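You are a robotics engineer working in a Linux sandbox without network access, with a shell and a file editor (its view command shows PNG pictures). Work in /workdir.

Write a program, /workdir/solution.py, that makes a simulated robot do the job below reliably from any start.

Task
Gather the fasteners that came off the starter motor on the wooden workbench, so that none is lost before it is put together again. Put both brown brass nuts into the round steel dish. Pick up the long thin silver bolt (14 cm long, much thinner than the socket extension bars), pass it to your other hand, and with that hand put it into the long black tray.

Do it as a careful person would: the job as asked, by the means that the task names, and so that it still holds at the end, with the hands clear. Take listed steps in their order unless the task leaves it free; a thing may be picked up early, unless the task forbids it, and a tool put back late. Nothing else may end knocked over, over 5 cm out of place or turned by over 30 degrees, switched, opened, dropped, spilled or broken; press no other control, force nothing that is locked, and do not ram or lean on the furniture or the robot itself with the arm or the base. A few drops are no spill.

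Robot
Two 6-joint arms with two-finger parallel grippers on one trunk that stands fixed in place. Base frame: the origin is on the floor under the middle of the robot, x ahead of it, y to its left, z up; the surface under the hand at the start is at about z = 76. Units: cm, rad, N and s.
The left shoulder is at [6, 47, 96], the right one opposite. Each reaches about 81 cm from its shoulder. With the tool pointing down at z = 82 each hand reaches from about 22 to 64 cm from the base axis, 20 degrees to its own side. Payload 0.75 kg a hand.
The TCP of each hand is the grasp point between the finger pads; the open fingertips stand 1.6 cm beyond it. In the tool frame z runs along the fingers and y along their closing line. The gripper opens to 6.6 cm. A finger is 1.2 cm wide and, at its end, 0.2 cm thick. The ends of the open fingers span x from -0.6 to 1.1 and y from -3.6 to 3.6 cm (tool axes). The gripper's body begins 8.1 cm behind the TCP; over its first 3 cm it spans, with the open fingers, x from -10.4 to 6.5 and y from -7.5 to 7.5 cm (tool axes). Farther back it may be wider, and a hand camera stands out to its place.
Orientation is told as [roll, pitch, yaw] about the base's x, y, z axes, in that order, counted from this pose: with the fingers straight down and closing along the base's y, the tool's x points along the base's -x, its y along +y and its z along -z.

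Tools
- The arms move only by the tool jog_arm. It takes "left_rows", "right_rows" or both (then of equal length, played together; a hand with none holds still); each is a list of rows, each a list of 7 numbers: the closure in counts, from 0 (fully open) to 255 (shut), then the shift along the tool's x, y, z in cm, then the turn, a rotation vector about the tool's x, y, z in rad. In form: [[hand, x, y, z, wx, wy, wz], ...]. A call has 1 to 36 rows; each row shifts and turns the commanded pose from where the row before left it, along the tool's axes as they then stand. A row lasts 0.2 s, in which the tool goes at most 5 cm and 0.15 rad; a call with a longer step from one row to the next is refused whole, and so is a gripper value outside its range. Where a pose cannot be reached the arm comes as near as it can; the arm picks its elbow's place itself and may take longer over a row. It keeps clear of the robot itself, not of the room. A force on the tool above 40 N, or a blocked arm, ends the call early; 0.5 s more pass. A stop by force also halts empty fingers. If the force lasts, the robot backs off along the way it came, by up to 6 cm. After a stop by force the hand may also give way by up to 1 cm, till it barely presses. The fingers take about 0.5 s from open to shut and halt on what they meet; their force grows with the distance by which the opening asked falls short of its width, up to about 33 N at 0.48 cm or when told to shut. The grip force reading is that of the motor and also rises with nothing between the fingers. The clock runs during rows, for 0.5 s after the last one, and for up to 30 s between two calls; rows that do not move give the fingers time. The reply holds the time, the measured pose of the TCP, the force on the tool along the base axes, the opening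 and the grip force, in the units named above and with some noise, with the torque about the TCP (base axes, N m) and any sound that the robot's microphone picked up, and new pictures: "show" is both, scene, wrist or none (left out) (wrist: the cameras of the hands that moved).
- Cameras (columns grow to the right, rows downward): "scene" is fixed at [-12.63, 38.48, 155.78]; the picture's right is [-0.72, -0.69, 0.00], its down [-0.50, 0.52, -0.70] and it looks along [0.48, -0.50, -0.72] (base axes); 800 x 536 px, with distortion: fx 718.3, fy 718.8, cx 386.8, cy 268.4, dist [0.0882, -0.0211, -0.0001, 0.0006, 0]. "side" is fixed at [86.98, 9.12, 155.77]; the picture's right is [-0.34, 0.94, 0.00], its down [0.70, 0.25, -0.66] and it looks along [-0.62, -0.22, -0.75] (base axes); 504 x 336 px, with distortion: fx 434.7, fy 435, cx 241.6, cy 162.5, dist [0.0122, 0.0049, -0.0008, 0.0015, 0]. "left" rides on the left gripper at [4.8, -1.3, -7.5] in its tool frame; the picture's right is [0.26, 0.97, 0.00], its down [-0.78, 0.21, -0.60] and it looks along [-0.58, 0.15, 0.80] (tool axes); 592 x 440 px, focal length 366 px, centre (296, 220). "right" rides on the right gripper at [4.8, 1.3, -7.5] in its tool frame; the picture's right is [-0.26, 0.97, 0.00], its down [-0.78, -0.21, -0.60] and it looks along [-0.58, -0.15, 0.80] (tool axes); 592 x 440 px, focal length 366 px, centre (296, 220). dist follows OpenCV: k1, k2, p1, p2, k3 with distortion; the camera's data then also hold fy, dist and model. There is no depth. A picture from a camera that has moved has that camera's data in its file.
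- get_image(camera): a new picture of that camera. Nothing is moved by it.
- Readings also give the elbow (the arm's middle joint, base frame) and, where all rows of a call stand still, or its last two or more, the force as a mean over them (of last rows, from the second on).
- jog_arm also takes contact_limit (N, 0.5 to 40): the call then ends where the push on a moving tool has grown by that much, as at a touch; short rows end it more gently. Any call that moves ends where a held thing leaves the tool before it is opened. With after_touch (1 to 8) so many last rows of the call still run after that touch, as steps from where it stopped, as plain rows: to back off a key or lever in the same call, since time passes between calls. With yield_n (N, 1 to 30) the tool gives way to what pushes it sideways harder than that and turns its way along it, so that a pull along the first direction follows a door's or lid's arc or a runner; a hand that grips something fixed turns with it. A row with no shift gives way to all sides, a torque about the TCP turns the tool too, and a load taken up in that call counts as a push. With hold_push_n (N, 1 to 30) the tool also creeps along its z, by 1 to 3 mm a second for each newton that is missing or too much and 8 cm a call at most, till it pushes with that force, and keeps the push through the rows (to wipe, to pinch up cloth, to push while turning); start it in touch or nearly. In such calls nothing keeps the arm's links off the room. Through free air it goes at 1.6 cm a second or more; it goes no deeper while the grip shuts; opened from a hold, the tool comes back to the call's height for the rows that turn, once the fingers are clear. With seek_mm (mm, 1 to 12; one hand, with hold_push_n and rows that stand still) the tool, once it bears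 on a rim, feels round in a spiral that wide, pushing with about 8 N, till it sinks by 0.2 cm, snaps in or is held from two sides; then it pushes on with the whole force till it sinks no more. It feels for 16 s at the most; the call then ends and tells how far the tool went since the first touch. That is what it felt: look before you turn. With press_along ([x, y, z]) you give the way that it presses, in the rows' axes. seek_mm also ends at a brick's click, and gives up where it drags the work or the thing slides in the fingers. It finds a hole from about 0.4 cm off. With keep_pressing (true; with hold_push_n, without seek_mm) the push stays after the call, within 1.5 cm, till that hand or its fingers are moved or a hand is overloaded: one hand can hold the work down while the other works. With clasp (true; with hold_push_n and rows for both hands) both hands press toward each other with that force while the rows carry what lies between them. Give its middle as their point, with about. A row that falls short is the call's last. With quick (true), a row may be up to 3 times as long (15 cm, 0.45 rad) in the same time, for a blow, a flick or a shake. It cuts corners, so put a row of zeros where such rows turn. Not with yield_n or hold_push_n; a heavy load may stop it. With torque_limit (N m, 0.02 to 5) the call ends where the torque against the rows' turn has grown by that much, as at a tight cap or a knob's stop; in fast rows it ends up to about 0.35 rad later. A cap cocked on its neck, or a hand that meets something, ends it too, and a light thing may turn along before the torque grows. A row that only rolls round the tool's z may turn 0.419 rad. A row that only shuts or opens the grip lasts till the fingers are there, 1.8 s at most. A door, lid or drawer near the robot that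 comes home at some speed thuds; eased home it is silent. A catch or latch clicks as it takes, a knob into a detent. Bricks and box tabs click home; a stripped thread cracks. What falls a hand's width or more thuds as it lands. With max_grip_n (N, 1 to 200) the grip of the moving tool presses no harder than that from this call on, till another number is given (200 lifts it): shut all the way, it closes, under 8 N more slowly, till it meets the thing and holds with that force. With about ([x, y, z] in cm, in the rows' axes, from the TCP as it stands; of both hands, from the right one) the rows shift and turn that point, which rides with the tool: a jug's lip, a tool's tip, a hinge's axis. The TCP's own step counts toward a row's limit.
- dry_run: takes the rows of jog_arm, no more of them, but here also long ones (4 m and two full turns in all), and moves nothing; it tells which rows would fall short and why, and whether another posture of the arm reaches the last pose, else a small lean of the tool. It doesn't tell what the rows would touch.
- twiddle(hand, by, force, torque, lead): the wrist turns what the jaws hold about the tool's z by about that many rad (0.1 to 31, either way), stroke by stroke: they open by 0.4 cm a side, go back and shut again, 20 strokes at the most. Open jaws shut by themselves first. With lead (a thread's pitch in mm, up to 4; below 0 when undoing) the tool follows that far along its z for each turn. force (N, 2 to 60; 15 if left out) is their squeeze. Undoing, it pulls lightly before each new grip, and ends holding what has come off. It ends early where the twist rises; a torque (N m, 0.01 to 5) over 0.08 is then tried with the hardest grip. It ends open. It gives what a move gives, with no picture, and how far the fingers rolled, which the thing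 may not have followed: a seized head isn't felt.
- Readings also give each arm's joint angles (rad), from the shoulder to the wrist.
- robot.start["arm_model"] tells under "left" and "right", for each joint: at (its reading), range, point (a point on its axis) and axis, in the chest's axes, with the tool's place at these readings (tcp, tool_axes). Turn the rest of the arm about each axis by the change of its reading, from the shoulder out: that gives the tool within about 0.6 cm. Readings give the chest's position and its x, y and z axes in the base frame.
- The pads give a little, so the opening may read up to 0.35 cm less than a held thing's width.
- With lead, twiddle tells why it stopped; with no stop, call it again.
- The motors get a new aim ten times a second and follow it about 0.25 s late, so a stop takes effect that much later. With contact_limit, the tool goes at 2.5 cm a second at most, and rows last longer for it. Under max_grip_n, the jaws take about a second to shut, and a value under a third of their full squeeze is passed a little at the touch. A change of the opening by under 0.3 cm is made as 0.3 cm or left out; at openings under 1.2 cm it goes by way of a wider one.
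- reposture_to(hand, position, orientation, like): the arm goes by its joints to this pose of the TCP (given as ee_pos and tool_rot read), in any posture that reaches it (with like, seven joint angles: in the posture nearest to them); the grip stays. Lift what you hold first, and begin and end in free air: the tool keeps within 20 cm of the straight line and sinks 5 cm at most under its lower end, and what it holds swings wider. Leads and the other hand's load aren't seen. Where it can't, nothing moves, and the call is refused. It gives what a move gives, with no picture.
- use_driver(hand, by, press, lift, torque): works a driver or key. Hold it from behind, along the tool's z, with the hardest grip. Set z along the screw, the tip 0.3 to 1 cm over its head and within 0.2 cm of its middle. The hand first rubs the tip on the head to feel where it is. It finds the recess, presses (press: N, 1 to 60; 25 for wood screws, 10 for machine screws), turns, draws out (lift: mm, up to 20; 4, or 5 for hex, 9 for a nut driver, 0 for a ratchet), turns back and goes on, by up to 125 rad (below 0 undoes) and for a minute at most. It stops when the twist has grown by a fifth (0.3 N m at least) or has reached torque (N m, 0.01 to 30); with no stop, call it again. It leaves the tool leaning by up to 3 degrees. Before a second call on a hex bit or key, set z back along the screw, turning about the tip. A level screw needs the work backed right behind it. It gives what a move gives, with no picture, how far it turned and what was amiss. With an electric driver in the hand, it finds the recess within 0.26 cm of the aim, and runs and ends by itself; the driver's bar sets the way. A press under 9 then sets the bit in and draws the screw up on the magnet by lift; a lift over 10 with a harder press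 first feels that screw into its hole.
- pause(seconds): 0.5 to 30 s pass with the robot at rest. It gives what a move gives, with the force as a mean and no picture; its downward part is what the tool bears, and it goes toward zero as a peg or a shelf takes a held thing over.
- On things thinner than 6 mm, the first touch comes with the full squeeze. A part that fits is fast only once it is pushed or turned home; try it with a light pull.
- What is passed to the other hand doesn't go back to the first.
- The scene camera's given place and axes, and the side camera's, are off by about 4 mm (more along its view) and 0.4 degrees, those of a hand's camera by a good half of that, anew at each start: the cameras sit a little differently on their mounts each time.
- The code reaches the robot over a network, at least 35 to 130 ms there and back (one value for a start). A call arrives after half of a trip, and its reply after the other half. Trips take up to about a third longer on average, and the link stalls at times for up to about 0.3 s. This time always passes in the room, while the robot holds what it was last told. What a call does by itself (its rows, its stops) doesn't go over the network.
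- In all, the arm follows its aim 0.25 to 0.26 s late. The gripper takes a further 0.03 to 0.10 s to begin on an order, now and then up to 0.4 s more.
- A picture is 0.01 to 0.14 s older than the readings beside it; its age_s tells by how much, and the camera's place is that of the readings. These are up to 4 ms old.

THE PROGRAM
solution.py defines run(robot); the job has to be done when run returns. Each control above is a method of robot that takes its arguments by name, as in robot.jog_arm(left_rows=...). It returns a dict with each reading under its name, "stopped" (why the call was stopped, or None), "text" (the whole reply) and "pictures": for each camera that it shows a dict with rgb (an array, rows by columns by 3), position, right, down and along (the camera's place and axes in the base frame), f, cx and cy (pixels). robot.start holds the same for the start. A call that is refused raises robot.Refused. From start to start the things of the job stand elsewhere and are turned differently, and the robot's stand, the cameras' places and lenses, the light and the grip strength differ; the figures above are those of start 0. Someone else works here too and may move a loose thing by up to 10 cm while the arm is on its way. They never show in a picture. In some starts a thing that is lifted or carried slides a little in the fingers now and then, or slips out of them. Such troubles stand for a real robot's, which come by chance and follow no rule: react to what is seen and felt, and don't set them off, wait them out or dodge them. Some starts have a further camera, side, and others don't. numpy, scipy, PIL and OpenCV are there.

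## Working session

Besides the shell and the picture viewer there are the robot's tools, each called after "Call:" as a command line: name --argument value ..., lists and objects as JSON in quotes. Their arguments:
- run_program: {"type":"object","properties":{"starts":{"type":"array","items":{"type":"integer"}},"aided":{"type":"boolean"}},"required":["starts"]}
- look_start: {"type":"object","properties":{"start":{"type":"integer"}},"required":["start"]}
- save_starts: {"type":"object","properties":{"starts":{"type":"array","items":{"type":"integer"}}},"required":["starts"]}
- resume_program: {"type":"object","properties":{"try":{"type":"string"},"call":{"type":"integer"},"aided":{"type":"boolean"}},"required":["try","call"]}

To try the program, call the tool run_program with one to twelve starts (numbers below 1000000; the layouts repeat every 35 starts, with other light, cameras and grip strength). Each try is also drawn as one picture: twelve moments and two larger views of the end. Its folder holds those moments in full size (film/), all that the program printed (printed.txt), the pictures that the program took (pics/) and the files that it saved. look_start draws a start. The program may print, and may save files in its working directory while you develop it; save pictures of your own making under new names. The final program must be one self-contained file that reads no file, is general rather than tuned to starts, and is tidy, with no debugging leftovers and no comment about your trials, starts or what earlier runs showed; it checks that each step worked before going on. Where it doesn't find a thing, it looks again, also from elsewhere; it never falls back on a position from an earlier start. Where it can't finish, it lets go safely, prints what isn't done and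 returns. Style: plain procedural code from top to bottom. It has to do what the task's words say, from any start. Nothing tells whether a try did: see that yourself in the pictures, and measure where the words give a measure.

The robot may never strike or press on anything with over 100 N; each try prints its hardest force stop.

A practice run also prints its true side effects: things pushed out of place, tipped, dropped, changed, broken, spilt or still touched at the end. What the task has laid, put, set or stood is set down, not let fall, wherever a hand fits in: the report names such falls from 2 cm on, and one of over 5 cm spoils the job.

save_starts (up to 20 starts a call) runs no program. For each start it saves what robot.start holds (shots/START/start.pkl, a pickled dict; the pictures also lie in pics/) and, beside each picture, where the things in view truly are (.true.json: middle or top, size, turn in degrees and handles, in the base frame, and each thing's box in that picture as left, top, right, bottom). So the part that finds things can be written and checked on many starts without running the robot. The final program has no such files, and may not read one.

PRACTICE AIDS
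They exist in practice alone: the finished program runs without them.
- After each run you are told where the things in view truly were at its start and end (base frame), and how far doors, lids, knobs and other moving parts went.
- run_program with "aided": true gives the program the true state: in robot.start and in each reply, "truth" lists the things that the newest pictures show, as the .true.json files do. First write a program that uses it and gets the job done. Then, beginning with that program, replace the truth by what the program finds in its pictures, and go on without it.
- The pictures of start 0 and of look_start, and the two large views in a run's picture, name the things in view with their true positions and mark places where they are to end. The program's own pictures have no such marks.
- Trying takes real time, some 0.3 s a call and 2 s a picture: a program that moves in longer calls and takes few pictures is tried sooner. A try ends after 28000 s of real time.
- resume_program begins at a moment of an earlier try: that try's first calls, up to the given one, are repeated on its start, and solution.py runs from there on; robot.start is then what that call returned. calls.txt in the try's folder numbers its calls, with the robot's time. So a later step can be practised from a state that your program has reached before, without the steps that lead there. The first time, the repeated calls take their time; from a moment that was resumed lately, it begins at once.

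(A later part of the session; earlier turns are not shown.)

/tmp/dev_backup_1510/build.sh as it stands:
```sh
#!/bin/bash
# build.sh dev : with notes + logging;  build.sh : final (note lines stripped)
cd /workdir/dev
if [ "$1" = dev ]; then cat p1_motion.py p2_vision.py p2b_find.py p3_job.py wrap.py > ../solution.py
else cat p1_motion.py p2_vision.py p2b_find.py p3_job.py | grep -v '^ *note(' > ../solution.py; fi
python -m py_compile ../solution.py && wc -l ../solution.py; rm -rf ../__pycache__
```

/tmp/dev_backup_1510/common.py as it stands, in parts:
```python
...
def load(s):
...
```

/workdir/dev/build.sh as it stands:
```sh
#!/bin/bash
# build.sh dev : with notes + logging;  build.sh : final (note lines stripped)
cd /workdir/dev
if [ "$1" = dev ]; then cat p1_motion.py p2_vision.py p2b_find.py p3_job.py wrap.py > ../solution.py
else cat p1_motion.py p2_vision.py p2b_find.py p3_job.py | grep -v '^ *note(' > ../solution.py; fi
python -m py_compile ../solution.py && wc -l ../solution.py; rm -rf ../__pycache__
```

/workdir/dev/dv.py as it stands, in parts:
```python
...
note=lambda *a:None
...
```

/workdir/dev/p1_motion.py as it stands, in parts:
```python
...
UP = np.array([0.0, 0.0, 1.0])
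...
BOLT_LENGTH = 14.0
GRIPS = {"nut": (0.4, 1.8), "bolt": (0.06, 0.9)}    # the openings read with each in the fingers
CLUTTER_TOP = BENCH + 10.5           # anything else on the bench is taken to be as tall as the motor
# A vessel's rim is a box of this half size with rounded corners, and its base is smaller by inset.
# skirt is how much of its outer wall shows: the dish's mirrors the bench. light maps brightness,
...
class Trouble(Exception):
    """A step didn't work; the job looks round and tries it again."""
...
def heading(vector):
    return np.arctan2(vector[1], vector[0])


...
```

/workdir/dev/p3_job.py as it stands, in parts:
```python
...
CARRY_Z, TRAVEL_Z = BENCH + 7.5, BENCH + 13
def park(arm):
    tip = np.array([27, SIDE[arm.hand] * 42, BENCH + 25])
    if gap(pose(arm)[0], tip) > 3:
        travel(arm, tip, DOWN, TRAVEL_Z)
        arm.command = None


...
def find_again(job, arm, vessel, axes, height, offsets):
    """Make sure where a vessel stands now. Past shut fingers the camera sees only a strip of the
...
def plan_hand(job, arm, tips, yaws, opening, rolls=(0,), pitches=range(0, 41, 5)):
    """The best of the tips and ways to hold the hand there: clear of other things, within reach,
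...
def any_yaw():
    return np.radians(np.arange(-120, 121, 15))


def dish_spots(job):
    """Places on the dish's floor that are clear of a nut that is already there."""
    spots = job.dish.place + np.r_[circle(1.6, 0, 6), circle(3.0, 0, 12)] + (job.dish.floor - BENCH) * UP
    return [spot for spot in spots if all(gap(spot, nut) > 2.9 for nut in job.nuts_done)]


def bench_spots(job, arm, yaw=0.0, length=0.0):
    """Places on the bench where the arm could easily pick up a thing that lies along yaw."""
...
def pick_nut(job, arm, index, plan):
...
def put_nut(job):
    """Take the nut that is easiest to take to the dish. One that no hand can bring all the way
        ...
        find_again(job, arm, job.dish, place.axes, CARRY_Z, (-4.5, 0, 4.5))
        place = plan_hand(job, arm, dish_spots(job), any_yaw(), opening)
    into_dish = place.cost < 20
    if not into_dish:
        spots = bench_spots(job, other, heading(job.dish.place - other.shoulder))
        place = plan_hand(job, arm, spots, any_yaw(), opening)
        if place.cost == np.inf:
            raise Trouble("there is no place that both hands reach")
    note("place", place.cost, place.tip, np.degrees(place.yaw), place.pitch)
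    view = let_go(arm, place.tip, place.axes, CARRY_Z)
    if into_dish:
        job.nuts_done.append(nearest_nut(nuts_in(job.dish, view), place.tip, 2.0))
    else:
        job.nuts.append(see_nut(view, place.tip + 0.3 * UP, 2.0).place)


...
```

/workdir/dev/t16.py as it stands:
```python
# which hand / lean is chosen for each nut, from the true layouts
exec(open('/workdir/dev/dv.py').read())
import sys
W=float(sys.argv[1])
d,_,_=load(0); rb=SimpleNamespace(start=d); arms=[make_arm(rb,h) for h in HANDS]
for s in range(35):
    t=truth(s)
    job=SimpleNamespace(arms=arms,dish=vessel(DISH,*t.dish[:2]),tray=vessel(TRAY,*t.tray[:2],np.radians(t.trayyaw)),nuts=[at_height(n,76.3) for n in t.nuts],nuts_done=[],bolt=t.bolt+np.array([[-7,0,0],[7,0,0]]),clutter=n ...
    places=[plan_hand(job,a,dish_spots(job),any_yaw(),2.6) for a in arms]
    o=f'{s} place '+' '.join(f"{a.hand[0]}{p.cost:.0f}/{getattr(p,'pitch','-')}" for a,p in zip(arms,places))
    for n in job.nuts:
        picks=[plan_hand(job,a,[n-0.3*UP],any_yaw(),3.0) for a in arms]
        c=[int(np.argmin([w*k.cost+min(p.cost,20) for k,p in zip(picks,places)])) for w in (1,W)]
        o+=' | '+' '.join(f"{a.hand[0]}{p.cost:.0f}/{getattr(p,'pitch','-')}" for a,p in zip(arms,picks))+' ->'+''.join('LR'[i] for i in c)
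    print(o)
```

View /workdir/dev/a.png

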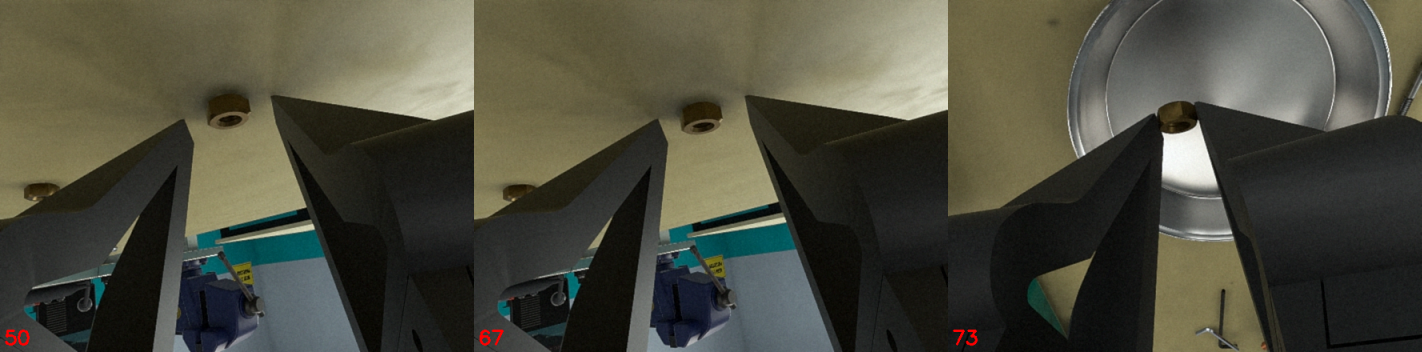

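```bash
cd /workdir && cat > dev/t18.py <<'EOF'
import glob,re,numpy as np,pickle
G=[];B=[]
for f in sorted(glob.glob('/workdir/runs/01[2469]_*/out.txt')+glob.glob('/workdir/runs/02*/out.txt')):
    L=[l.replace('[',' ').replace(']',' ').split() for l in open(f)]
    log=pickle.load(open(f.replace('out.txt','log.pkl'),'rb'))[0]
    for i,w in enumerate(L):
        if len(w)==3 and w[1]=='grip' and float(w[2])>0.9: G.append((float(w[2]),f.split('/')[-2]))
        if len(w)==6 and w[1]=='grip':
            b=[v for v in L[:i] if v[1]=='bolt'][-1]; e=np.array(b[2:8],float).reshape(2,3); tip=np.array(b[10:13],float)
            sh=(tip-e.mean(0))@(e[1]-e[0])/14
            nxt=L[i+1] if i+1<len(L) else ['','']
            r=log[int(w[0])][2]; kw=log[int(w[0])][1]; h='left' if 'left_rows' in kw else 'right'
            B.append((nxt[1]=='TROUBLE' and float(w[2])>0.06 and ('held' in nxt or "isn't" in nxt),f.split('/')[-2][4:],h[0],float(w[2]),r[h+'_grip_force'],round(sh,1),b[-2],b[-1],w[5],int(nxt[0])-int(w[0])))
g=np.array([x[0] for x in G]); print(len(g),np.percentile(g,[0,5,50,95,100]),[x for x in G if x[0]>1.28])
print('slips'); [print(*b[1:]) for b in B if b[0]]
ok=[b for b in B if not b[0] and b[3]>0.06]; print('held',len(ok))
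for k,n in((3,'opening'),(4,'force'),(5,'shift'),(6,'pitch'),(7,'roll'),(8,'dz')): print(n,np.percentile([float(b[k]) for b in ok],[0,10,50,90,100]))
EOF
python3 dev/t18.py; grep -v creep runs/024_start969352/out.txt | sed -n '17,30p' | cut -c1-160
```

```text
101 confirm dish {place=[39.57 -3.93 76.00] yaw=0.00 seen=0.27 contrast=0.99} [39.63 -3.93 76.00]
101 place 2.44 [42.16 -2.43 77.40] -45.00 20
114 down [0.06 -0.01 -0.01]
123 seen [-0.10 -0.27 0.00] [True False] 13.40
123 bolt [46.30 8.54 76.30 32.30 8.61 76.30] plan 0.21 [35.30 8.60 76.00] -0.28 0 0.00
140 down [-0.01 0.01 0.04]
143 grip 0.00 [0.05 0.17 0.03]
143 TROUBLE the bolt isn't in the left hand
173 survey dish [39.53 -3.83 76.00] tray [40.30 -36.17 76.00] 2.08 nuts [] in [[42.54 -2.25 77.70] [38.36 -0.97 77.70]] bolt [[32.95 17.13 76.30] [46.95 17.24 7
178 seen [0.10 -0.22 0.00] [True False] 5.80
178 bolt [47.05 16.91 76.30 33.05 17.00 76.30] plan 0.11 [44.05 16.93 76.00] -0.38 0 0.00
196 down [0.03 -0.00 0.06]
197 seen [0.10 -0.06 0.00] [False True] 6.50
199 grip 0.29 [0.13 0.26 0.04]Traceback (most recent call last):
  File "/workdir/dev/t18.py", line 9, in <module>
    b=[v for v in L[:i] if v[1]=='bolt'][-1]; e=np.array(b[2:8],float).reshape(2,3); tip=np.array(b[10:13],float)
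                                                                                         ~~~~~~~~^^^^^^^^^^^^^^^^
ValueError: could not convert string to float: 'plan'
```

```bash
cd /workdir && python3 - <<'EOF'
s=open('dev/t18.py').read()
s=s.replace("e=np.array(b[2:8],float).reshape(2,3); tip=np.array(b[10:13],float)","k=b.index('plan'); e=np.array(b[k-6:k],float).reshape(2,3); tip=np.array(b[k+2:k+5],float); b=b+['0']*(k+8-len(b))")
open('dev/t18.py','w').write(s)
EOF
python3 dev/t18.py
```

```text
Traceback (most recent call last):
  File "/workdir/dev/t18.py", line 9, in <module>
    b=[v for v in L[:i] if v[1]=='bolt'][-1]; k=b.index('plan'); e=np.array(b[k-6:k],float).reshape(2,3); tip=np.array(b[k+2:k+5],float); b=b+['0']*(k+8-len(b))
                                                                   ~~~~~~~~^^^^^^^^^^^^^^^^
ValueError: could not convert string to float: 'True'
```

```bash
cd /workdir && python3 - <<'EOF'
s=open('dev/t18.py').read()
s=s.replace("e=np.array(b[k-6:k],float).reshape(2,3)","e=np.array(b[2:8],float).reshape(2,3)")
open('dev/t18.py','w').write(s)
EOF
python3 dev/t18.py
```

```text
78 [1.19 1.2  1.22 1.25 1.38] [(1.36, '012_start52'), (1.37, '014_start106'), (1.38, '024_start602052')]
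slips
start96 l 0.32 21.0 -4.0 20.00 -0.14 0.04 2
start107 l 0.31 32.7 -4.0 0.00 0.00 -0.01 2
start252 l 0.32 33.4 -4.0 10 -0.14 0.50 2
start268 l 0.31 24.1 4.0 0 0.00 0.62 2
start268 l 0.31 23.7 -4.0 5 0.00 0.63 2
start268 l 0.34 23.9 4.0 5 0.00 0.63 2
start274 l 0.32 27.0 4.0 5 -0.14 0.20 2
held 40
opening [0.27 0.29 0.31 0.32 0.35]
force [20.6  23.75 31.95 33.3  33.4 ]
shift [-4. -4. -4.  4.  4.]
pitch [ 0.  0.  0. 10. 25.]
roll [-0.41 -0.14  0.    0.    0.  ]
dz [-0.21   0.036  0.25   0.511  0.7  ]
```

```bash
cd /workdir && for r in 012_start52 014_start106; do echo == $r; grep -v creep runs/$r/out.txt | grep -B5 -A3 -E "grip 1\.3" | cut -c1-150; done; cat > dev/t19.py <<'EOF'
# misalignment of planned yaw with the nut's seen flats, per pick
import glob,numpy as np
for f in sorted(glob.glob('/workdir/runs/01[2469]_*/out.txt')+glob.glob('/workdir/runs/02*/out.txt')):
    L=[l.split() for l in open(f)]
    for i,w in enumerate(L):
        if len(w)>2 and w[1]=='nut' and 'plan' in w and w[-1].isdigit():
            yaw=np.degrees(float([x for x in w if x.startswith('yaw=')][0][4:])); off=(float(w[-2])-yaw+30)%60-30
            g=next((v[2] for v in L[i:] if v[1] in('grip','TROUBLE')),'-')
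            if abs(off)>2 or (g[0].isdigit() and float(g)>1.26): print(f.split('/')[-2],round(off),w[-3],w[-1],g)
EOF
python3 dev/t19.py; grep -n "def pick_nut" -A32 dev/p3_job.py
```

```text
== 012_start52
178 down [-0.03 0.36 0.66] 0.34 [-6.00 -12.70 8.70]
179 touch 76.34 off [0.76 -0.13 -0.63]
184 above [0.06 0.30 0.33]
186 down [0.07 0.28 0.32] 0.00 [-1.90 -4.20 6.60]
187 touch 76.34 off [0.21 -0.06 -0.15]
188 grip 1.36
192 confirm dish {place=[43.47 -12.10 76.00] yaw=0.00 seen=0.28 contrast=0.72} [43.20 -11.77 76.00]
192 place 0.01 [46.06 -13.60 77.40] [15.00 0.00]
198 above [0.09 -0.09 0.28]
== 014_start106
101 nut {place=[45.33 10.15 76.30] yaw=0.45 seen=1.00 contrast=0.76} plan 9.78 [60.00 40.00]
113 down [-0.06 -0.01 0.53]
114 touch 76.53 off [-0.68 -0.00 0.00]
127 down [-0.05 -0.06 -0.01]
128 touch 76.52 off [0.09 0.03 0.00]
129 grip 1.37
133 confirm dish {place=[38.73 -11.23 76.00] yaw=0.00 seen=0.26 contrast=0.78} [39.03 -11.30 76.00]
133 place 0.01 [36.14 -12.73 77.40] [30.00 0.00]
152 down [-0.04 0.03 1.19]
016_start154 5 5.81 30 1.21
024_start602052 26 8.57 40 1.38
271:def pick_nut(job, arm, index, plan):
272-    opening = 3.0
273-    nut = see_nut(hover(arm, plan, 8), job.nuts[index], 2.5)
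274-    job.nuts[index] = nut.place
275-    tips = [nut.place - 0.3 * UP]
276-    across_flats = plan_hand(job, arm, tips, nut.yaw + np.arange(-3, 3) * np.pi / 3, opening)
277-    plan = plan_hand(job, arm, tips, any_yaw(), opening)
278-    plan = across_flats if across_flats.cost < plan.cost + 3 else plan
279-    if plan.cost == np.inf:
280-        raise Trouble("the nut is out of reach")
281-    note("nut", nut, "plan", plan.cost, np.degrees(plan.yaw), plan.pitch)
282-    set_opening(arm, opening)
283-    travel(arm, plan.tip + 5 * UP, plan.axes, CARRY_Z)
284-    place = plan.tip
285-    for _ in range(3):
286-        foot = touch_down(arm, place, plan.axes)
287-        place = see_nut(look(arm), foot + 0.3 * UP, 1.8).place - 0.3 * UP
288-        note("touch", foot[2], "off", (place - foot) @ about_z(plan.yaw))
289-        if np.all(np.abs((place - foot) @ about_z(plan.yaw))[:2] < [0.35, 0.55]):
290-            break
291-    set_opening(arm, 0)
292-    note("grip", arm.opening)
293-    check_hold(arm, "nut")
294-    arm.pitch, arm.ahead = 0, 0.0
295-    del job.nuts[index]
296-    rise(arm, CARRY_Z)
297-    check_hold(arm, "nut")
298-
299-
300-def put_nut(job):
301-    """Take the nut that is easiest to take to the dish. One that no hand can bring all the way
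302-    is set down where the other hand reaches it."""
303-    opening = 2.6
```

```bash
cd /workdir && python3 - <<'EOF'
p='dev/p3_job.py'; s=open(p).read()
old=s[s.index("def put_nut(job):"):s.index("    note(\"place\", place.cost")]
print(old)
new='''def put_nut(job):
    """Take the nut that is easiest to grip to the dish. It is set down on the bench instead, to be
    taken anew, if only the other hand reaches the dish well or if it is held by its corners."""
    opening = 2.6
    places = [plan_hand(job, arm, dish_spots(job), any_yaw(), opening) for arm in job.arms]
    by_bench = min(plan.cost for plan in places) + 20
    choices = [(plan_hand(job, arm, [nut - 0.3 * UP], any_yaw(), 3.0), place, arm, index)
               for arm, place in zip(job.arms, places) for index, nut in enumerate(job.nuts)]
    pick, place, arm, index = min(choices, key=lambda choice: 3 * choice[0].cost + min(choice[1].cost, by_bench))
    if pick.cost == np.inf or by_bench == np.inf:
        raise Trouble("a nut or the dish is out of reach")
    note("put_nut", arm.hand, job.nuts[index], pick.cost, place.cost)
    other = job.arms[arm is job.arms[0]]
    park(other)
    pick_nut(job, arm, index, pick)
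    firm = arm.opening < ACROSS_FLATS
    if firm and place.cost < by_bench:
        find_again(job, arm, job.dish, place.axes, CARRY_Z, (-4.5, 0, 4.5))
        place = plan_hand(job, arm, dish_spots(job), any_yaw(), opening)
    into_dish = firm and place.cost < by_bench
    if not into_dish:
        taker = other if firm else arm
        spots = bench_spots(job, taker, heading(job.dish.place - taker.shoulder))
        place = plan_hand(job, arm, spots, any_yaw(), opening)
        if place.cost == np.inf:
            raise Trouble("there is no clear place to set the nut down")
'''
s=s.replace(old,new); open(p,'w').write(s)
p='dev/p1_motion.py'; s=open(p).read()
s=s.replace('''# the openings read with each in the fingers
''','''# the openings read with each in the fingers
ACROSS_FLATS = 1.33                  # a nut that reads wider is held by its corners
''')
open(p,'w').write(s)
EOF
grep -n "ACROSS_FLATS" dev/p*.py; dev/build.sh dev; cat dev/fault.py; sed -i 's/min(p.cost,20)/min(p.cost,min(q.cost for q in places)+20)/' dev/t16.py; python3 dev/t16.py 3 | grep -E "R|inf/- r"
```

```text
def put_nut(job):
    """Take the nut that is easiest to take to the dish. One that no hand can bring all the way
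    is set down where the other hand reaches it."""
    opening = 2.6
    places = [plan_hand(job, arm, dish_spots(job), any_yaw(), opening) for arm in job.arms]
    choices = [(plan_hand(job, arm, [nut - 0.3 * UP], any_yaw(), 3.0), place, arm, index)
               for arm, place in zip(job.arms, places) for index, nut in enumerate(job.nuts)]
    pick, place, arm, index = min(choices, key=lambda choice: choice[0].cost + min(choice[1].cost, 20))
    if pick.cost == np.inf or min(plan.cost for plan in places) == np.inf:
        raise Trouble("a nut or the dish is out of reach")
    note("put_nut", arm.hand, job.nuts[index], pick.cost, place.cost)
    other = job.arms[arm is job.arms[0]]
    park(other)
    pick_nut(job, arm, index, pick)
    if place.cost < 20:
        find_again(job, arm, job.dish, place.axes, CARRY_Z, (-4.5, 0, 4.5))
        place = plan_hand(job, arm, dish_spots(job), any_yaw(), opening)
    into_dish = place.cost < 20
    if not into_dish:
        spots = bench_spots(job, other, heading(job.dish.place - other.shoulder))
        place = plan_hand(job, arm, spots, any_yaw(), opening)
        if place.cost == np.inf:
            raise Trouble("there is no place that both hands reach")

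dev/p1_motion.py:24:ACROSS_FLATS = 1.33                  # a nut that reads wider is held by its corners
dev/p3_job.py:315:    firm = arm.opening < ACROSS_FLATS
1193 ../solution.py


# ---- development only: faults that exercise the recovery paths
_survey, _finish, _N = survey, finish_pass, {'s': 0, 'p': 0}
def survey(job):
    _survey(job); _N['s'] += 1
    if _N['s'] == 1:
        sign = 1 if job.dish.place[1] > -8 else -1
        job.dish.place = job.dish.place + [4 * sign, -6 * sign, 0]
    if _N['s'] > 1 and not _N.get('t') and job.passed:
        _N['t'] = 0; job.tray.place = job.tray.place + [-5, -6, 0] if _N.setdefault('k', 0) < 2 else job.tray.place; _N['k'] += 1
def finish_pass(job):
    _finish(job); _N['p'] += 1
    if _N['p'] == 1:
        set_opening(job.arms[1], 2.0); raise Trouble('test drop')
4 place l5/30 r0/0 | l2/20 r10/40 ->LL | l0/0 r2/20 ->RL
7 place l1/10 r0/0 | l0/0 r1/15 ->LL | l5/30 r2/20 ->RR
15 place linf/- r0/0 | l3/25 r0/0 ->RR | l2/20 r2/20 ->RR
17 place l11/35 r0/0 | l0/0 r8/40 ->RL | l0/0 rinf/- ->LL
21 place l11/35 r0/0 | l0/0 r5/30 ->RL | l0/0 r9/40 ->RL
25 place l4/30 r0/0 | l0/0 r1/10 ->RR | l0/0 rinf/- ->LL
26 place l48/40 r0/0 | l0/0 r7/35 ->RL | l3/25 r2/15 ->RR
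28 place l4/20 r0/0 | l0/0 r0/10 ->RR | l0/0 rinf/- ->LL
29 place l7/30 r0/0 | l0/0 r4/25 ->RL | l0/10 rinf/- ->LL
```

```bash
cd /workdir && cat > dev/fault2.py <<'EOF'


# ---- development only: the first nut's flats are misjudged by 30 degrees
_fit_nut, _K = fit_nut, [0]
def fit_nut(view, place):
    fit = _fit_nut(view, place); _K[0] += 1
    if _K[0] == 1: fit.yaw += np.pi / 6
    return fit
EOF
dev/build.sh dev && cat dev/fault2.py >> solution.py
```

```text
1193 ../solution.py
```

Call:
run_program --starts '[354,379]'

```text
start 354: the program ran to its end; ended at 311 s after 239 calls; force stops 0; side effects: none; picture: runs/025_start354/film.png
truly, at the start (base frame, cm): terminal nut middle [50.6, 6.8, 76.3], turned -87.0 degrees; steel parts dish middle [33.3, -14.2, 78.1], turned -91.0 degrees; terminal nut middle [36.0, 6.2, 76.3], turned 160.0 degrees; 5 mm through bolt middle [40.0, -1.0, 76.3], turned -90.0 degrees; black tray top [31.8, -39.5, 76.4], turned 56.0 degrees; pinion middle [58.2, 8.9, 81.4], turned to 0.0 degrees (shut 0.0, open 360.0); parts tray middle [31.8, -39.5, 78.8], turned 56.0 degrees; starter motor middle [67.7, 2.6, 79.6], turned -117.0 degrees; left case latch middle [55.8, -31.7, 76.5], turned to 0.0 degrees (shut -90.0, open 0.0); swivel adapter middle [62.0, -30.6, 78.0], turned -180.0 degrees; swivel block middle [62.0, -31.5, 78.0], turned to -0.0 degrees (shut -40.0, open 40.0); swivel adapter's drive middle [62.0, -32.5, 78.0], turned to 0.0 degrees (shut -40.0, open 40.0)
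truly, at the end (base frame, cm): terminal nut middle [34.2, -15.3, 77.7], turned -119.0 degrees; steel parts dish middle [33.3, -14.2, 78.1], turned -90.0 degrees; terminal nut middle [32.6, -12.9, 77.7], turned 121.0 degrees; 5 mm through bolt middle [32.5, -39.6, 76.7], turned 144.0 degrees; black tray top [32.4, -39.8, 76.4], turned 55.0 degrees; parts tray middle [32.4, -39.8, 78.8], turned 55.0 degrees; right case latch middle [55.8, -51.0, 76.5], turned to 0.0 degrees (shut -90.0, open 0.0); left case latch middle [55.8, -31.7, 76.5], turned to 0.0 degrees (shut -90.0, open 0.0); swivel adapter's drive middle [62.0, -32.5, 78.0], turned to 0.0 degrees (shut -40.0, open 40.0); swivel block middle [62.0, -31.5, 78.0], turned to -0.0 degrees (shut -40.0, open 40.0); swivel adapter middle [62.0, -30.6, 78.0], turned -180.0 degrees; tee bar head middle [64.5, -35.4, 77.9], slid to -0.0 (shut -4.9, open 4.9)
truly, parts that move: pinion turns from 0 (shut) to 360 (open) degrees: 0 at the start, 0 to 0 on the way, 0 at the end; left case latch turns from -90 (shut) to 0 (open) degrees: 0 at the start, 0 to 0 on the way, 0 at the end; swivel block turns from -40 (shut) to 40 (open) degrees: -0 at the start, -0 to -0 on the way, -0 at the end; swivel adapter's drive turns from -40 (shut) to 40 (open) degrees: 0 at the start, 0 to 0 on the way, 0 at the end; right case latch turns from -90 (shut) to 0 (open) degrees: 0 at the start, 0 to 0 on the way, 0 at the end; tee bar head slides from -49 (shut) to 49 (open) mm: -0 at the start, -0 to -0 on the way, -0 at the end
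Done: both nuts are in the dish and the bolt is in the tray.

start 379: the program ran to its end; ended at 334 s after 258 calls; force stops 0; side effects: none; picture: runs/025_start379/film.png
truly, at the start (base frame, cm): terminal nut middle [36.7, 8.5, 76.3], turned 176.0 degrees; steel parts dish middle [38.3, -13.0, 78.1], turned 16.0 degrees; terminal nut middle [49.9, 11.7, 76.3], turned -81.0 degrees; 5 mm through bolt middle [40.0, -1.0, 76.3], turned -90.0 degrees; black tray top [41.1, -40.7, 76.4], turned -126.0 degrees; parts tray middle [41.1, -40.7, 78.8], turned -126.0 degrees; pinion middle [58.2, 8.9, 81.4], turned to 0.0 degrees (shut 0.0, open 360.0); left case latch middle [55.8, -31.7, 76.5], turned to 0.0 degrees (shut -90.0, open 0.0); swivel adapter middle [62.0, -30.6, 78.0], turned -180.0 degrees; swivel block middle [62.0, -31.5, 78.0], turned to -0.0 degrees (shut -40.0, open 40.0); swivel adapter's drive middle [62.0, -32.5, 78.0], turned to 0.0 degrees (shut -40.0, open 40.0); tee bar head middle [64.5, -35.4, 77.9], slid to -0.0 (shut -4.9, open 4.9); sliding tee bar middle [64.8, -35.4, 78.0], turned -180.0 degrees; starter motor middle [67.7, 2.6, 79.6], turned -117.0 degrees; right case latch middle [55.8, -51.0, 76.5], turned to 0.0 degrees (shut -90.0, open 0.0); long extension bar middle [66.8, -36.8, 78.0], turned 0.0 degrees
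truly, at the end (base frame, cm): terminal nut middle [37.5, -11.8, 77.7], turned 180.0 degrees; steel parts dish middle [38.3, -13.0, 78.1], turned 17.0 degrees; terminal nut middle [41.0, -12.9, 77.7], turned -119.0 degrees; 5 mm through bolt middle [41.2, -40.4, 76.7], turned 143.0 degrees; black tray top [41.0, -40.6, 76.4], turned -126.0 degrees; parts tray middle [41.0, -40.6, 78.8], turned -126.0 degrees; right case latch middle [55.8, -51.0, 76.5], turned to 0.0 degrees (shut -90.0, open 0.0); left case latch middle [55.8, -31.7, 76.5], turned to 0.0 degrees (shut -90.0, open 0.0); swivel adapter's drive middle [62.0, -32.5, 78.0], turned to 0.0 degrees (shut -40.0, open 40.0); swivel block middle [62.0, -31.5, 78.0], turned to -0.0 degrees (shut -40.0, open 40.0); swivel adapter middle [62.0, -30.6, 78.0], turned -180.0 degrees
truly, parts that move: pinion turns from 0 (shut) to 360 (open) degrees: 0 at the start, 0 to 0 on the way, 0 at the end; left case latch turns from -90 (shut) to 0 (open) degrees: 0 at the start, 0 to 0 on the way, 0 at the end; swivel block turns from -40 (shut) to 40 (open) degrees: -0 at the start, -0 to -0 on the way, -0 at the end; swivel adapter's drive turns from -40 (shut) to 40 (open) degrees: 0 at the start, 0 to 0 on the way, 0 at the end; tee bar head slides from -49 (shut) to 49 (open) mm: -0 at the start, -0 to -0 on the way, -0 at the end; right case latch turns from -90 (shut) to 0 (open) degrees: 0 at the start, 0 to 0 on the way, 0 at the end; ratchet reversing lever turns from -25 (shut) to 0 (open) degrees: -25 at the start, -25 to -25 on the way, -25 at the end
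Done: both nuts are in the dish and the bolt is in the tray.
```

```bash
cd /workdir && for r in runs/025_*; do echo == $r; grep -E "^[0-9]+ (put_nut|nut|grip|place|TROUBLE|touch) " $r/out.txt | cut -c1-120 | sed 's/ 76.00//g; s/ 76.30//g'; done; dev/build.sh dev; tail -3 solution.py
```

```text
== runs/025_start354
23 put_nut left [35.96 6.17] 0.00 5.30
28 nut {place=[35.98 5.98] yaw=1.22 seen=1.00 contrast=0.82} plan 0.16 -49.95 0
45 touch 76.20 off [-0.04 -0.02 0.00]
46 grip 1.38
48 place 0.00 [41.00 27.00] -15.00 0
73 put_nut left [41.03 27.16] 0.00 5.30
77 nut {place=[41.02 27.14] yaw=1.05 seen=1.00 contrast=0.85} plan 0.07 0.05 0
98 touch 76.28 off [-0.06 -0.12 0.00]
99 grip 1.23
103 place 5.49 [32.27 -12.98 77.40] -60.00 30
120 put_nut left [50.73 6.67] 1.88 8.70
124 nut {place=[50.70 6.41] yaw=0.55 seen=1.00 contrast=0.75} plan 1.93 -28.54 20
138 touch 76.25 off [-0.12 -0.12 0.00]
139 grip 1.20
143 place 8.70 [33.87 -15.75 77.40] -60.00 40
181 grip 0.30 [0.03 0.08 0.31]
196 grip 0.33
== runs/025_start379
23 put_nut left [36.39 8.59] 0.01 6.45
28 nut {place=[36.33 8.55] yaw=1.50 seen=1.00 contrast=0.91} plan 0.02 -34.24 0
45 touch 76.26 off [-0.35 0.05 0.00]
66 touch 76.29 off [-0.04 0.00 0.00]
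67 grip 1.41
69 place 0.00 [41.00 27.00] -15.00 0
93 put_nut left [41.03 27.00] 0.00 6.45
97 nut {place=[41.05 26.98] yaw=0.27 seen=1.00 contrast=0.99} plan 0.26 -44.35 0
118 touch 76.26 off [-0.11 0.11 0.00]
119 grip 1.22
123 place 6.22 [36.90 -11.45 77.40] -60.00 30
139 put_nut left [49.63 11.87] 0.45 10.67
143 nut {place=[49.60 11.58] yaw=0.67 seen=1.00 contrast=0.90} plan 0.45 -21.38 10
158 touch 76.29 off [-0.27 0.06 0.00]
159 grip 1.22
163 place 10.67 [40.70 -12.83 77.40] -60.00 35
201 grip 0.33 [0.09 0.09 0.38]
216 grip 0.33
1193 ../solution.py
    try: _run(_Rec(robot))
    except Exception: print(_tb.format_exc()[-900:])
    _pickle.dump((_LOG, _CAL), open('log.pkl', 'wb'))
```

Call:
run_program --starts '[602052,402,406,441,411,446]'

```text
start 602052: the program ran to its end; ended at 265 s after 188 calls; force stops 0; side effects: none; picture: runs/026_start602052/film.png
truly, at the start (base frame, cm): terminal nut middle [35.3, 14.3, 76.3], turned -84.0 degrees; steel parts dish middle [43.2, -12.3, 78.1], turned -102.0 degrees; terminal nut middle [46.0, 12.0, 76.3], turned -4.0 degrees; 5 mm through bolt middle [40.0, -1.0, 76.3], turned -90.0 degrees; black tray top [40.1, -39.2, 76.4], turned 175.0 degrees; parts tray middle [40.1, -39.2, 78.8], turned 175.0 degrees; left case latch middle [55.8, -31.7, 76.5], turned to 0.0 degrees (shut -90.0, open 0.0); pinion middle [58.2, 8.9, 81.4], turned to 0.0 degrees (shut 0.0, open 360.0); swivel adapter middle [62.0, -30.6, 78.0], turned -180.0 degrees; pinion shaft middle [59.6, 8.2, 81.2], slid to -0.0 (shut 0.0, open 1.1); swivel block middle [62.0, -31.5, 78.0], turned to -0.0 degrees (shut -40.0, open 40.0); swivel adapter's drive middle [62.0, -32.5, 78.0], turned to 0.0 degrees (shut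 -40.0, open 40.0); tee bar head middle [64.5, -35.4, 77.9], slid to -0.0 (shut -4.9, open 4.9); sliding tee bar middle [64.8, -35.4, 78.0], turned 180.0 degrees; drive adapter middle [69.7, -26.5, 76.9], turned -112.0 degrees; starter motor middle [67.7, 2.6, 79.6], turned -117.0 degrees
truly, at the end (base frame, cm): terminal nut middle [42.5, -11.0, 77.7], turned -121.0 degrees; steel parts dish middle [43.1, -12.2, 78.1], turned -102.0 degrees; terminal nut middle [44.4, -13.9, 77.7], turned -60.0 degrees; 5 mm through bolt middle [40.3, -40.0, 76.7], turned -93.0 degrees; black tray top [40.0, -39.6, 76.4], turned 175.0 degrees; parts tray middle [40.0, -39.6, 78.8], turned 175.0 degrees; right case latch middle [55.8, -51.0, 76.5], turned to 0.0 degrees (shut -90.0, open 0.0); left case latch middle [55.8, -31.7, 76.5], turned to 0.0 degrees (shut -90.0, open 0.0); swivel adapter's drive middle [62.0, -32.5, 78.0], turned to 0.0 degrees (shut -40.0, open 40.0); swivel block middle [62.0, -31.5, 78.0], turned to -0.0 degrees (shut -40.0, open 40.0); swivel adapter middle [62.0, -30.6, 78.0], turned -180.0 degrees
truly, parts that move: left case latch turns from -90 (shut) to 0 (open) degrees: 0 at the start, 0 to 0 on the way, 0 at the end; pinion turns from 0 (shut) to 360 (open) degrees: 0 at the start, 0 to 0 on the way, 0 at the end; pinion shaft slides from 0 (shut) to 11 (open) mm: -0 at the start, -0 to -0 on the way, -0 at the end; swivel block turns from -40 (shut) to 40 (open) degrees: -0 at the start, -0 to -0 on the way, -0 at the end; swivel adapter's drive turns from -40 (shut) to 40 (open) degrees: 0 at the start, 0 to 0 on the way, 0 at the end; tee bar head slides from -49 (shut) to 49 (open) mm: -0 at the start, -0 to -0 on the way, -0 at the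 end; right case latch turns from -90 (shut) to 0 (open) degrees: 0 at the start, 0 to 0 on the way, 0 at the end; ratchet reversing lever turns from -25 (shut) to 0 (open) degrees: -25 at the start, -25 to -25 on the way, -25 at the end
Done: both nuts are in the dish and the bolt is in the tray.

start 402: the program ran to its end; ended at 258 s after 188 calls; force stops 0; side effects: none; picture: runs/026_start402/film.png
truly, at the start (base frame, cm): terminal nut middle [35.3, 14.3, 76.3], turned -84.0 degrees; steel parts dish middle [43.2, -12.3, 78.1], turned -102.0 degrees; terminal nut middle [46.0, 12.0, 76.3], turned -4.0 degrees; 5 mm through bolt middle [40.0, -1.0, 76.3], turned -90.0 degrees; black tray top [40.1, -39.2, 76.4], turned 175.0 degrees; pinion middle [58.2, 8.9, 81.4], turned to 0.0 degrees (shut 0.0, open 360.0); parts tray middle [40.1, -39.2, 78.8], turned 175.0 degrees; left case latch middle [55.8, -31.7, 76.5], turned to 0.0 degrees (shut -90.0, open 0.0); swivel adapter middle [62.0, -30.6, 78.0], turned -180.0 degrees; swivel block middle [62.0, -31.5, 78.0], turned to -0.0 degrees (shut -40.0, open 40.0); swivel adapter's drive middle [62.0, -32.5, 78.0], turned to 0.0 degrees (shut -40.0, open 40.0); starter motor middle [67.7, 2.6, 79.6], turned -117.0 degrees; tee bar head middle [64.5, -35.4, 77.9], slid to -0.0 (shut -4.9, open 4.9); sliding tee bar middle [64.8, -35.4, 78.0], turned -180.0 degrees; long extension bar middle [66.8, -36.8, 78.0], turned 0.0 degrees; ratchet reversing lever middle [70.2, -31.8, 78.7], turned to -25.0 degrees (shut -25.0, open 0.0)
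truly, at the end (base frame, cm): terminal nut middle [42.5, -11.1, 77.7], turned -121.0 degrees; steel parts dish middle [43.0, -12.1, 78.1], turned -102.0 degrees; terminal nut middle [46.6, -12.8, 77.7], turned -59.0 degrees; 5 mm through bolt middle [40.3, -39.7, 76.7], turned 83.0 degrees; black tray top [40.1, -39.5, 76.4], turned 175.0 degrees; parts tray middle [40.1, -39.5, 78.8], turned 175.0 degrees; right case latch middle [55.8, -51.0, 76.5], turned to 0.0 degrees (shut -90.0, open 0.0); left case latch middle [55.8, -31.7, 76.5], turned to 0.0 degrees (shut -90.0, open 0.0); swivel adapter's drive middle [62.0, -32.5, 78.0], turned to 0.0 degrees (shut -40.0, open 40.0); swivel block middle [62.0, -31.5, 78.0], turned to -0.0 degrees (shut -40.0, open 40.0); swivel adapter middle [62.0, -30.6, 78.0], turned -180.0 degrees
truly, parts that move: pinion turns from 0 (shut) to 360 (open) degrees: 0 at the start, 0 to 0 on the way, 0 at the end; left case latch turns from -90 (shut) to 0 (open) degrees: 0 at the start, 0 to 0 on the way, 0 at the end; swivel block turns from -40 (shut) to 40 (open) degrees: -0 at the start, -0 to -0 on the way, -0 at the end; swivel adapter's drive turns from -40 (shut) to 40 (open) degrees: 0 at the start, 0 to 0 on the way, 0 at the end; tee bar head slides from -49 (shut) to 49 (open) mm: -0 at the start, -0 to -0 on the way, -0 at the end; ratchet reversing lever turns from -25 (shut) to 0 (open) degrees: -25 at the start, -25 to -25 on the way, -25 at the end; right case latch turns from -90 (shut) to 0 (open) degrees: 0 at the start, 0 to 0 on the way, 0 at the end
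Done: both nuts are in the dish and the bolt is in the tray.

start 406: the program ran to its end; ended at 256 s after 187 calls; force stops 0; side effects: none; picture: runs/026_start406/film.png
truly, at the start (base frame, cm): terminal nut middle [36.6, 10.7, 76.3], turned -69.0 degrees; steel parts dish middle [45.2, -10.9, 78.1], turned -84.0 degrees; terminal nut middle [42.3, 11.9, 76.3], turned 12.0 degrees; 5 mm through bolt middle [40.0, -1.0, 76.3], turned -90.0 degrees; black tray top [33.9, -35.8, 76.4], turned 98.0 degrees; pinion middle [58.2, 8.9, 81.4], turned to 0.0 degrees (shut 0.0, open 360.0); parts tray middle [33.9, -35.8, 78.8], turned 98.0 degrees; left case latch middle [55.8, -31.7, 76.5], turned to 0.0 degrees (shut -90.0, open 0.0); swivel adapter middle [62.0, -30.6, 78.0], turned -180.0 degrees; swivel block middle [62.0, -31.5, 78.0], turned to -0.0 degrees (shut -40.0, open 40.0); starter motor middle [67.7, 2.6, 79.6], turned -117.0 degrees; swivel adapter's drive middle [62.0, -32.5, 78.0], turned to 0.0 degrees (shut -40.0, open 40.0); tee bar head middle [64.5, -35.4, 77.9], slid to -0.0 (shut -4.9, open 4.9); sliding tee bar middle [64.8, -35.4, 78.0], turned 180.0 degrees; drive adapter middle [69.7, -26.5, 76.9], turned -112.0 degrees; long extension bar middle [66.8, -36.8, 78.0], turned 0.0 degrees
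truly, at the end (base frame, cm): terminal nut middle [44.5, -9.8, 77.7], turned -120.0 degrees; steel parts dish middle [45.1, -10.8, 78.1], turned -85.0 degrees; terminal nut middle [43.9, -13.6, 77.7], turned -1.0 degrees; 5 mm through bolt middle [33.8, -35.8, 76.7], turned -174.0 degrees; black tray top [33.8, -35.8, 76.4], turned 98.0 degrees; parts tray middle [33.8, -35.8, 78.8], turned 98.0 degrees; right case latch middle [55.8, -51.0, 76.5], turned to 0.0 degrees (shut -90.0, open 0.0); left case latch middle [55.8, -31.7, 76.5], turned to 0.0 degrees (shut -90.0, open 0.0); swivel adapter's drive middle [62.0, -32.5, 78.0], turned to 0.0 degrees (shut -40.0, open 40.0); swivel block middle [62.0, -31.5, 78.0], turned to -0.0 degrees (shut -40.0, open 40.0); swivel adapter middle [62.0, -30.6, 78.0], turned -180.0 degrees; tee bar head middle [64.5, -35.4, 77.9], slid to -0.0 (shut -4.9, open 4.9)
truly, parts that move: pinion turns from 0 (shut) to 360 (open) degrees: 0 at the start, 0 to 0 on the way, 0 at the end; left case latch turns from -90 (shut) to 0 (open) degrees: 0 at the start, 0 to 0 on the way, 0 at the end; swivel block turns from -40 (shut) to 40 (open) degrees: -0 at the start, -0 to -0 on the way, -0 at the end; swivel adapter's drive turns from -40 (shut) to 40 (open) degrees: 0 at the start, 0 to 0 on the way, 0 at the end; tee bar head slides from -49 (shut) to 49 (open) mm: -0 at the start, -0 to -0 on the way, -0 at the end; right case latch turns from -90 (shut) to 0 (open) degrees: 0 at the start, 0 to 0 on the way, 0 at the end
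Done: both nuts are in the dish and the bolt is in the tray.

start 441: the program ran to its end; ended at 259 s after 189 calls; force stops 0; side effects: none; picture: runs/026_start441/film.png
truly, at the start (base frame, cm): terminal nut middle [36.6, 10.7, 76.3], turned -69.0 degrees; steel parts dish middle [45.2, -10.9, 78.1], turned -84.0 degrees; terminal nut middle [42.3, 11.9, 76.3], turned 12.0 degrees; 5 mm through bolt middle [40.0, -1.0, 76.3], turned -90.0 degrees; black tray top [33.9, -35.8, 76.4], turned 98.0 degrees; pinion middle [58.2, 8.9, 81.4], turned to 0.0 degrees (shut 0.0, open 360.0); parts tray middle [33.9, -35.8, 78.8], turned 98.0 degrees; starter motor middle [67.7, 2.6, 79.6], turned -117.0 degrees
truly, at the end (base frame, cm): terminal nut middle [44.5, -9.8, 77.7], turned -120.0 degrees; steel parts dish middle [45.2, -10.9, 78.1], turned -85.0 degrees; terminal nut middle [44.1, -13.8, 77.7], turned 1.0 degrees; 5 mm through bolt middle [34.0, -36.0, 76.7], turned -174.0 degrees; black tray top [33.9, -35.8, 76.4], turned 98.0 degrees; parts tray middle [33.9, -35.8, 78.8], turned 98.0 degrees; right case latch middle [55.8, -51.0, 76.5], turned to 0.0 degrees (shut -90.0, open 0.0); left case latch middle [55.8, -31.7, 76.5], turned to 0.0 degrees (shut -90.0, open 0.0); swivel adapter's drive middle [62.0, -32.5, 78.0], turned to 0.0 degrees (shut -40.0, open 40.0); swivel block middle [62.0, -31.5, 78.0], turned to -0.0 degrees (shut -40.0, open 40.0); swivel adapter middle [62.0, -30.6, 78.0], turned -180.0 degrees; tee bar head middle [64.5, -35.4, 77.9], slid to -0.0 (shut -4.9, open 4.9)
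truly, parts that move: pinion turns from 0 (shut) to 360 (open) degrees: 0 at the start, 0 to 0 on the way, 0 at the end; right case latch turns from -90 (shut) to 0 (open) degrees: 0 at the start, 0 to 0 on the way, 0 at the end; left case latch turns from -90 (shut) to 0 (open) degrees: 0 at the start, 0 to 0 on the way, 0 at the end; swivel adapter's drive turns from -40 (shut) to 40 (open) degrees: 0 at the start, 0 to 0 on the way, 0 at the end; swivel block turns from -40 (shut) to 40 (open) degrees: -0 at the start, -0 to -0 on the way, -0 at the end; tee bar head slides from -49 (shut) to 49 (open) mm: -0 at the start, -0 to -0 on the way, -0 at the end
Done: both nuts are in the dish and the bolt is in the tray.

start 411: the program ran to its end; ended at 371 s after 266 calls; force stops 0; side effects: none; picture: runs/026_start411/film.png
truly, at the start (base frame, cm): terminal nut middle [37.5, 12.3, 76.3], turned -71.0 degrees; steel parts dish middle [34.2, -20.7, 78.1], turned 169.0 degrees; terminal nut middle [45.3, -2.2, 76.3], turned 171.0 degrees; 5 mm through bolt middle [40.0, -6.0, 76.3], turned -90.0 degrees; black tray top [35.6, -46.1, 76.4], turned -62.0 degrees; parts tray middle [35.6, -46.1, 78.8], turned -62.0 degrees; pinion middle [58.2, 3.9, 81.4], turned to 0.0 degrees (shut 0.0, open 360.0); left case latch middle [55.8, -36.7, 76.5], turned to 0.0 degrees (shut -90.0, open 0.0); swivel adapter middle [62.0, -35.6, 78.0], turned -180.0 degrees; swivel block middle [62.0, -36.5, 78.0], turned to -0.0 degrees (shut -40.0, open 40.0); swivel adapter's drive middle [62.0, -37.5, 78.0], turned to 0.0 degrees (shut -40.0, open 40.0); starter motor middle [67.7, -2.4, 79.6], turned -117.0 degrees
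truly, at the end (base frame, cm): terminal nut middle [32.3, -23.4, 77.7], turned -105.0 degrees; steel parts dish middle [34.2, -20.7, 78.1], turned 169.0 degrees; terminal nut middle [36.4, -22.4, 77.7], turned 135.0 degrees; 5 mm through bolt middle [34.8, -46.1, 76.7], turned 26.0 degrees; black tray top [35.2, -46.3, 76.4], turned -63.0 degrees; parts tray middle [35.2, -46.3, 78.8], turned -63.0 degrees; left case latch middle [55.8, -36.7, 76.5], turned to 0.0 degrees (shut -90.0, open 0.0); right case latch middle [55.8, -56.0, 76.5], turned to 0.0 degrees (shut -90.0, open 0.0); swivel adapter's drive middle [62.0, -37.5, 78.0], turned to 0.0 degrees (shut -40.0, open 40.0); swivel block middle [62.0, -36.5, 78.0], turned to -0.0 degrees (shut -40.0, open 40.0); swivel adapter middle [62.0, -35.6, 78.0], turned -180.0 degrees; tee bar head middle [64.5, -40.4, 77.9], slid to -0.0 (shut -4.9, open 4.9); sliding tee bar middle [64.8, -40.4, 78.0], turned 180.0 degrees
truly, parts that move: pinion turns from 0 (shut) to 360 (open) degrees: 0 at the start, 0 to 0 on the way, 0 at the end; left case latch turns from -90 (shut) to 0 (open) degrees: 0 at the start, 0 to 0 on the way, 0 at the end; swivel block turns from -40 (shut) to 40 (open) degrees: -0 at the start, -0 to -0 on the way, -0 at the end; swivel adapter's drive turns from -40 (shut) to 40 (open) degrees: 0 at the start, 0 to 0 on the way, 0 at the end; right case latch turns from -90 (shut) to 0 (open) degrees: 0 at the start, 0 to 0 on the way, 0 at the end; tee bar head slides from -49 (shut) to 49 (open) mm: -0 at the start, -0 to -0 on the way, -0 at the end
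Done: both nuts are in the dish and the bolt is in the tray.

start 446: the program ran to its end; ended at 359 s after 263 calls; force stops 0; side effects: none; picture: runs/026_start446/film.png
truly, at the start (base frame, cm): terminal nut middle [37.5, 12.3, 76.3], turned -71.0 degrees; steel parts dish middle [34.2, -20.7, 78.1], turned 169.0 degrees; terminal nut middle [45.3, -2.2, 76.3], turned 171.0 degrees; 5 mm through bolt middle [40.0, -6.0, 76.3], turned -90.0 degrees; black tray top [35.6, -46.1, 76.4], turned -62.0 degrees; pinion middle [58.2, 3.9, 81.4], turned to 0.0 degrees (shut 0.0, open 360.0); parts tray middle [35.6, -46.1, 78.8], turned -62.0 degrees; left case latch middle [55.8, -36.7, 76.5], turned to 0.0 degrees (shut -90.0, open 0.0); swivel adapter middle [62.0, -35.6, 78.0], turned -180.0 degrees; swivel block middle [62.0, -36.5, 78.0], turned to -0.0 degrees (shut -40.0, open 40.0); swivel adapter's drive middle [62.0, -37.5, 78.0], turned to 0.0 degrees (shut -40.0, open 40.0); starter motor middle [67.7, -2.4, 79.6], turned -117.0 degrees; tee bar head middle [64.5, -40.4, 77.9], slid to -0.0 (shut -4.9, open 4.9); sliding tee bar middle [64.8, -40.4, 78.0], turned 180.0 degrees; long extension bar middle [66.8, -41.8, 78.0], turned 0.0 degrees; ratchet reversing lever middle [70.2, -36.8, 78.7], turned to -25.0 degrees (shut -25.0, open 0.0)
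truly, at the end (base frame, cm): terminal nut middle [32.1, -23.4, 77.7], turned -106.0 degrees; steel parts dish middle [34.2, -20.7, 78.1], turned 169.0 degrees; terminal nut middle [36.6, -22.4, 77.7], turned 134.0 degrees; 5 mm through bolt middle [35.1, -46.6, 76.7], turned 27.0 degrees; black tray top [35.3, -46.2, 76.4], turned -62.0 degrees; parts tray middle [35.3, -46.2, 78.8], turned -62.0 degrees; left case latch middle [55.8, -36.7, 76.5], turned to 0.0 degrees (shut -90.0, open 0.0); right case latch middle [55.8, -56.0, 76.5], turned to 0.0 degrees (shut -90.0, open 0.0); swivel adapter's drive middle [62.0, -37.5, 78.0], turned to 0.0 degrees (shut -40.0, open 40.0); swivel block middle [62.0, -36.5, 78.0], turned to -0.0 degrees (shut -40.0, open 40.0); swivel adapter middle [62.0, -35.6, 78.0], turned -180.0 degrees; tee bar head middle [64.5, -40.4, 77.9], slid to -0.0 (shut -4.9, open 4.9); sliding tee bar middle [64.8, -40.4, 78.0], turned 180.0 degrees
truly, parts that move: pinion turns from 0 (shut) to 360 (open) degrees: 0 at the start, 0 to 0 on the way, 0 at the end; left case latch turns from -90 (shut) to 0 (open) degrees: 0 at the start, 0 to 0 on the way, 0 at the end; swivel block turns from -40 (shut) to 40 (open) degrees: -0 at the start, -0 to -0 on the way, -0 at the end; swivel adapter's drive turns from -40 (shut) to 40 (open) degrees: 0 at the start, 0 to 0 on the way, 0 at the end; tee bar head slides from -49 (shut) to 49 (open) mm: -0 at the start, -0 to -0 on the way, -0 at the end; ratchet reversing lever turns from -25 (shut) to 0 (open) degrees: -25 at the start, -25 to -25 on the way, -25 at the end; right case latch turns from -90 (shut) to 0 (open) degrees: 0 at the start, 0 to 0 on the way, 0 at the end
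Done: both nuts are in the dish and the bolt is in the tray.
```

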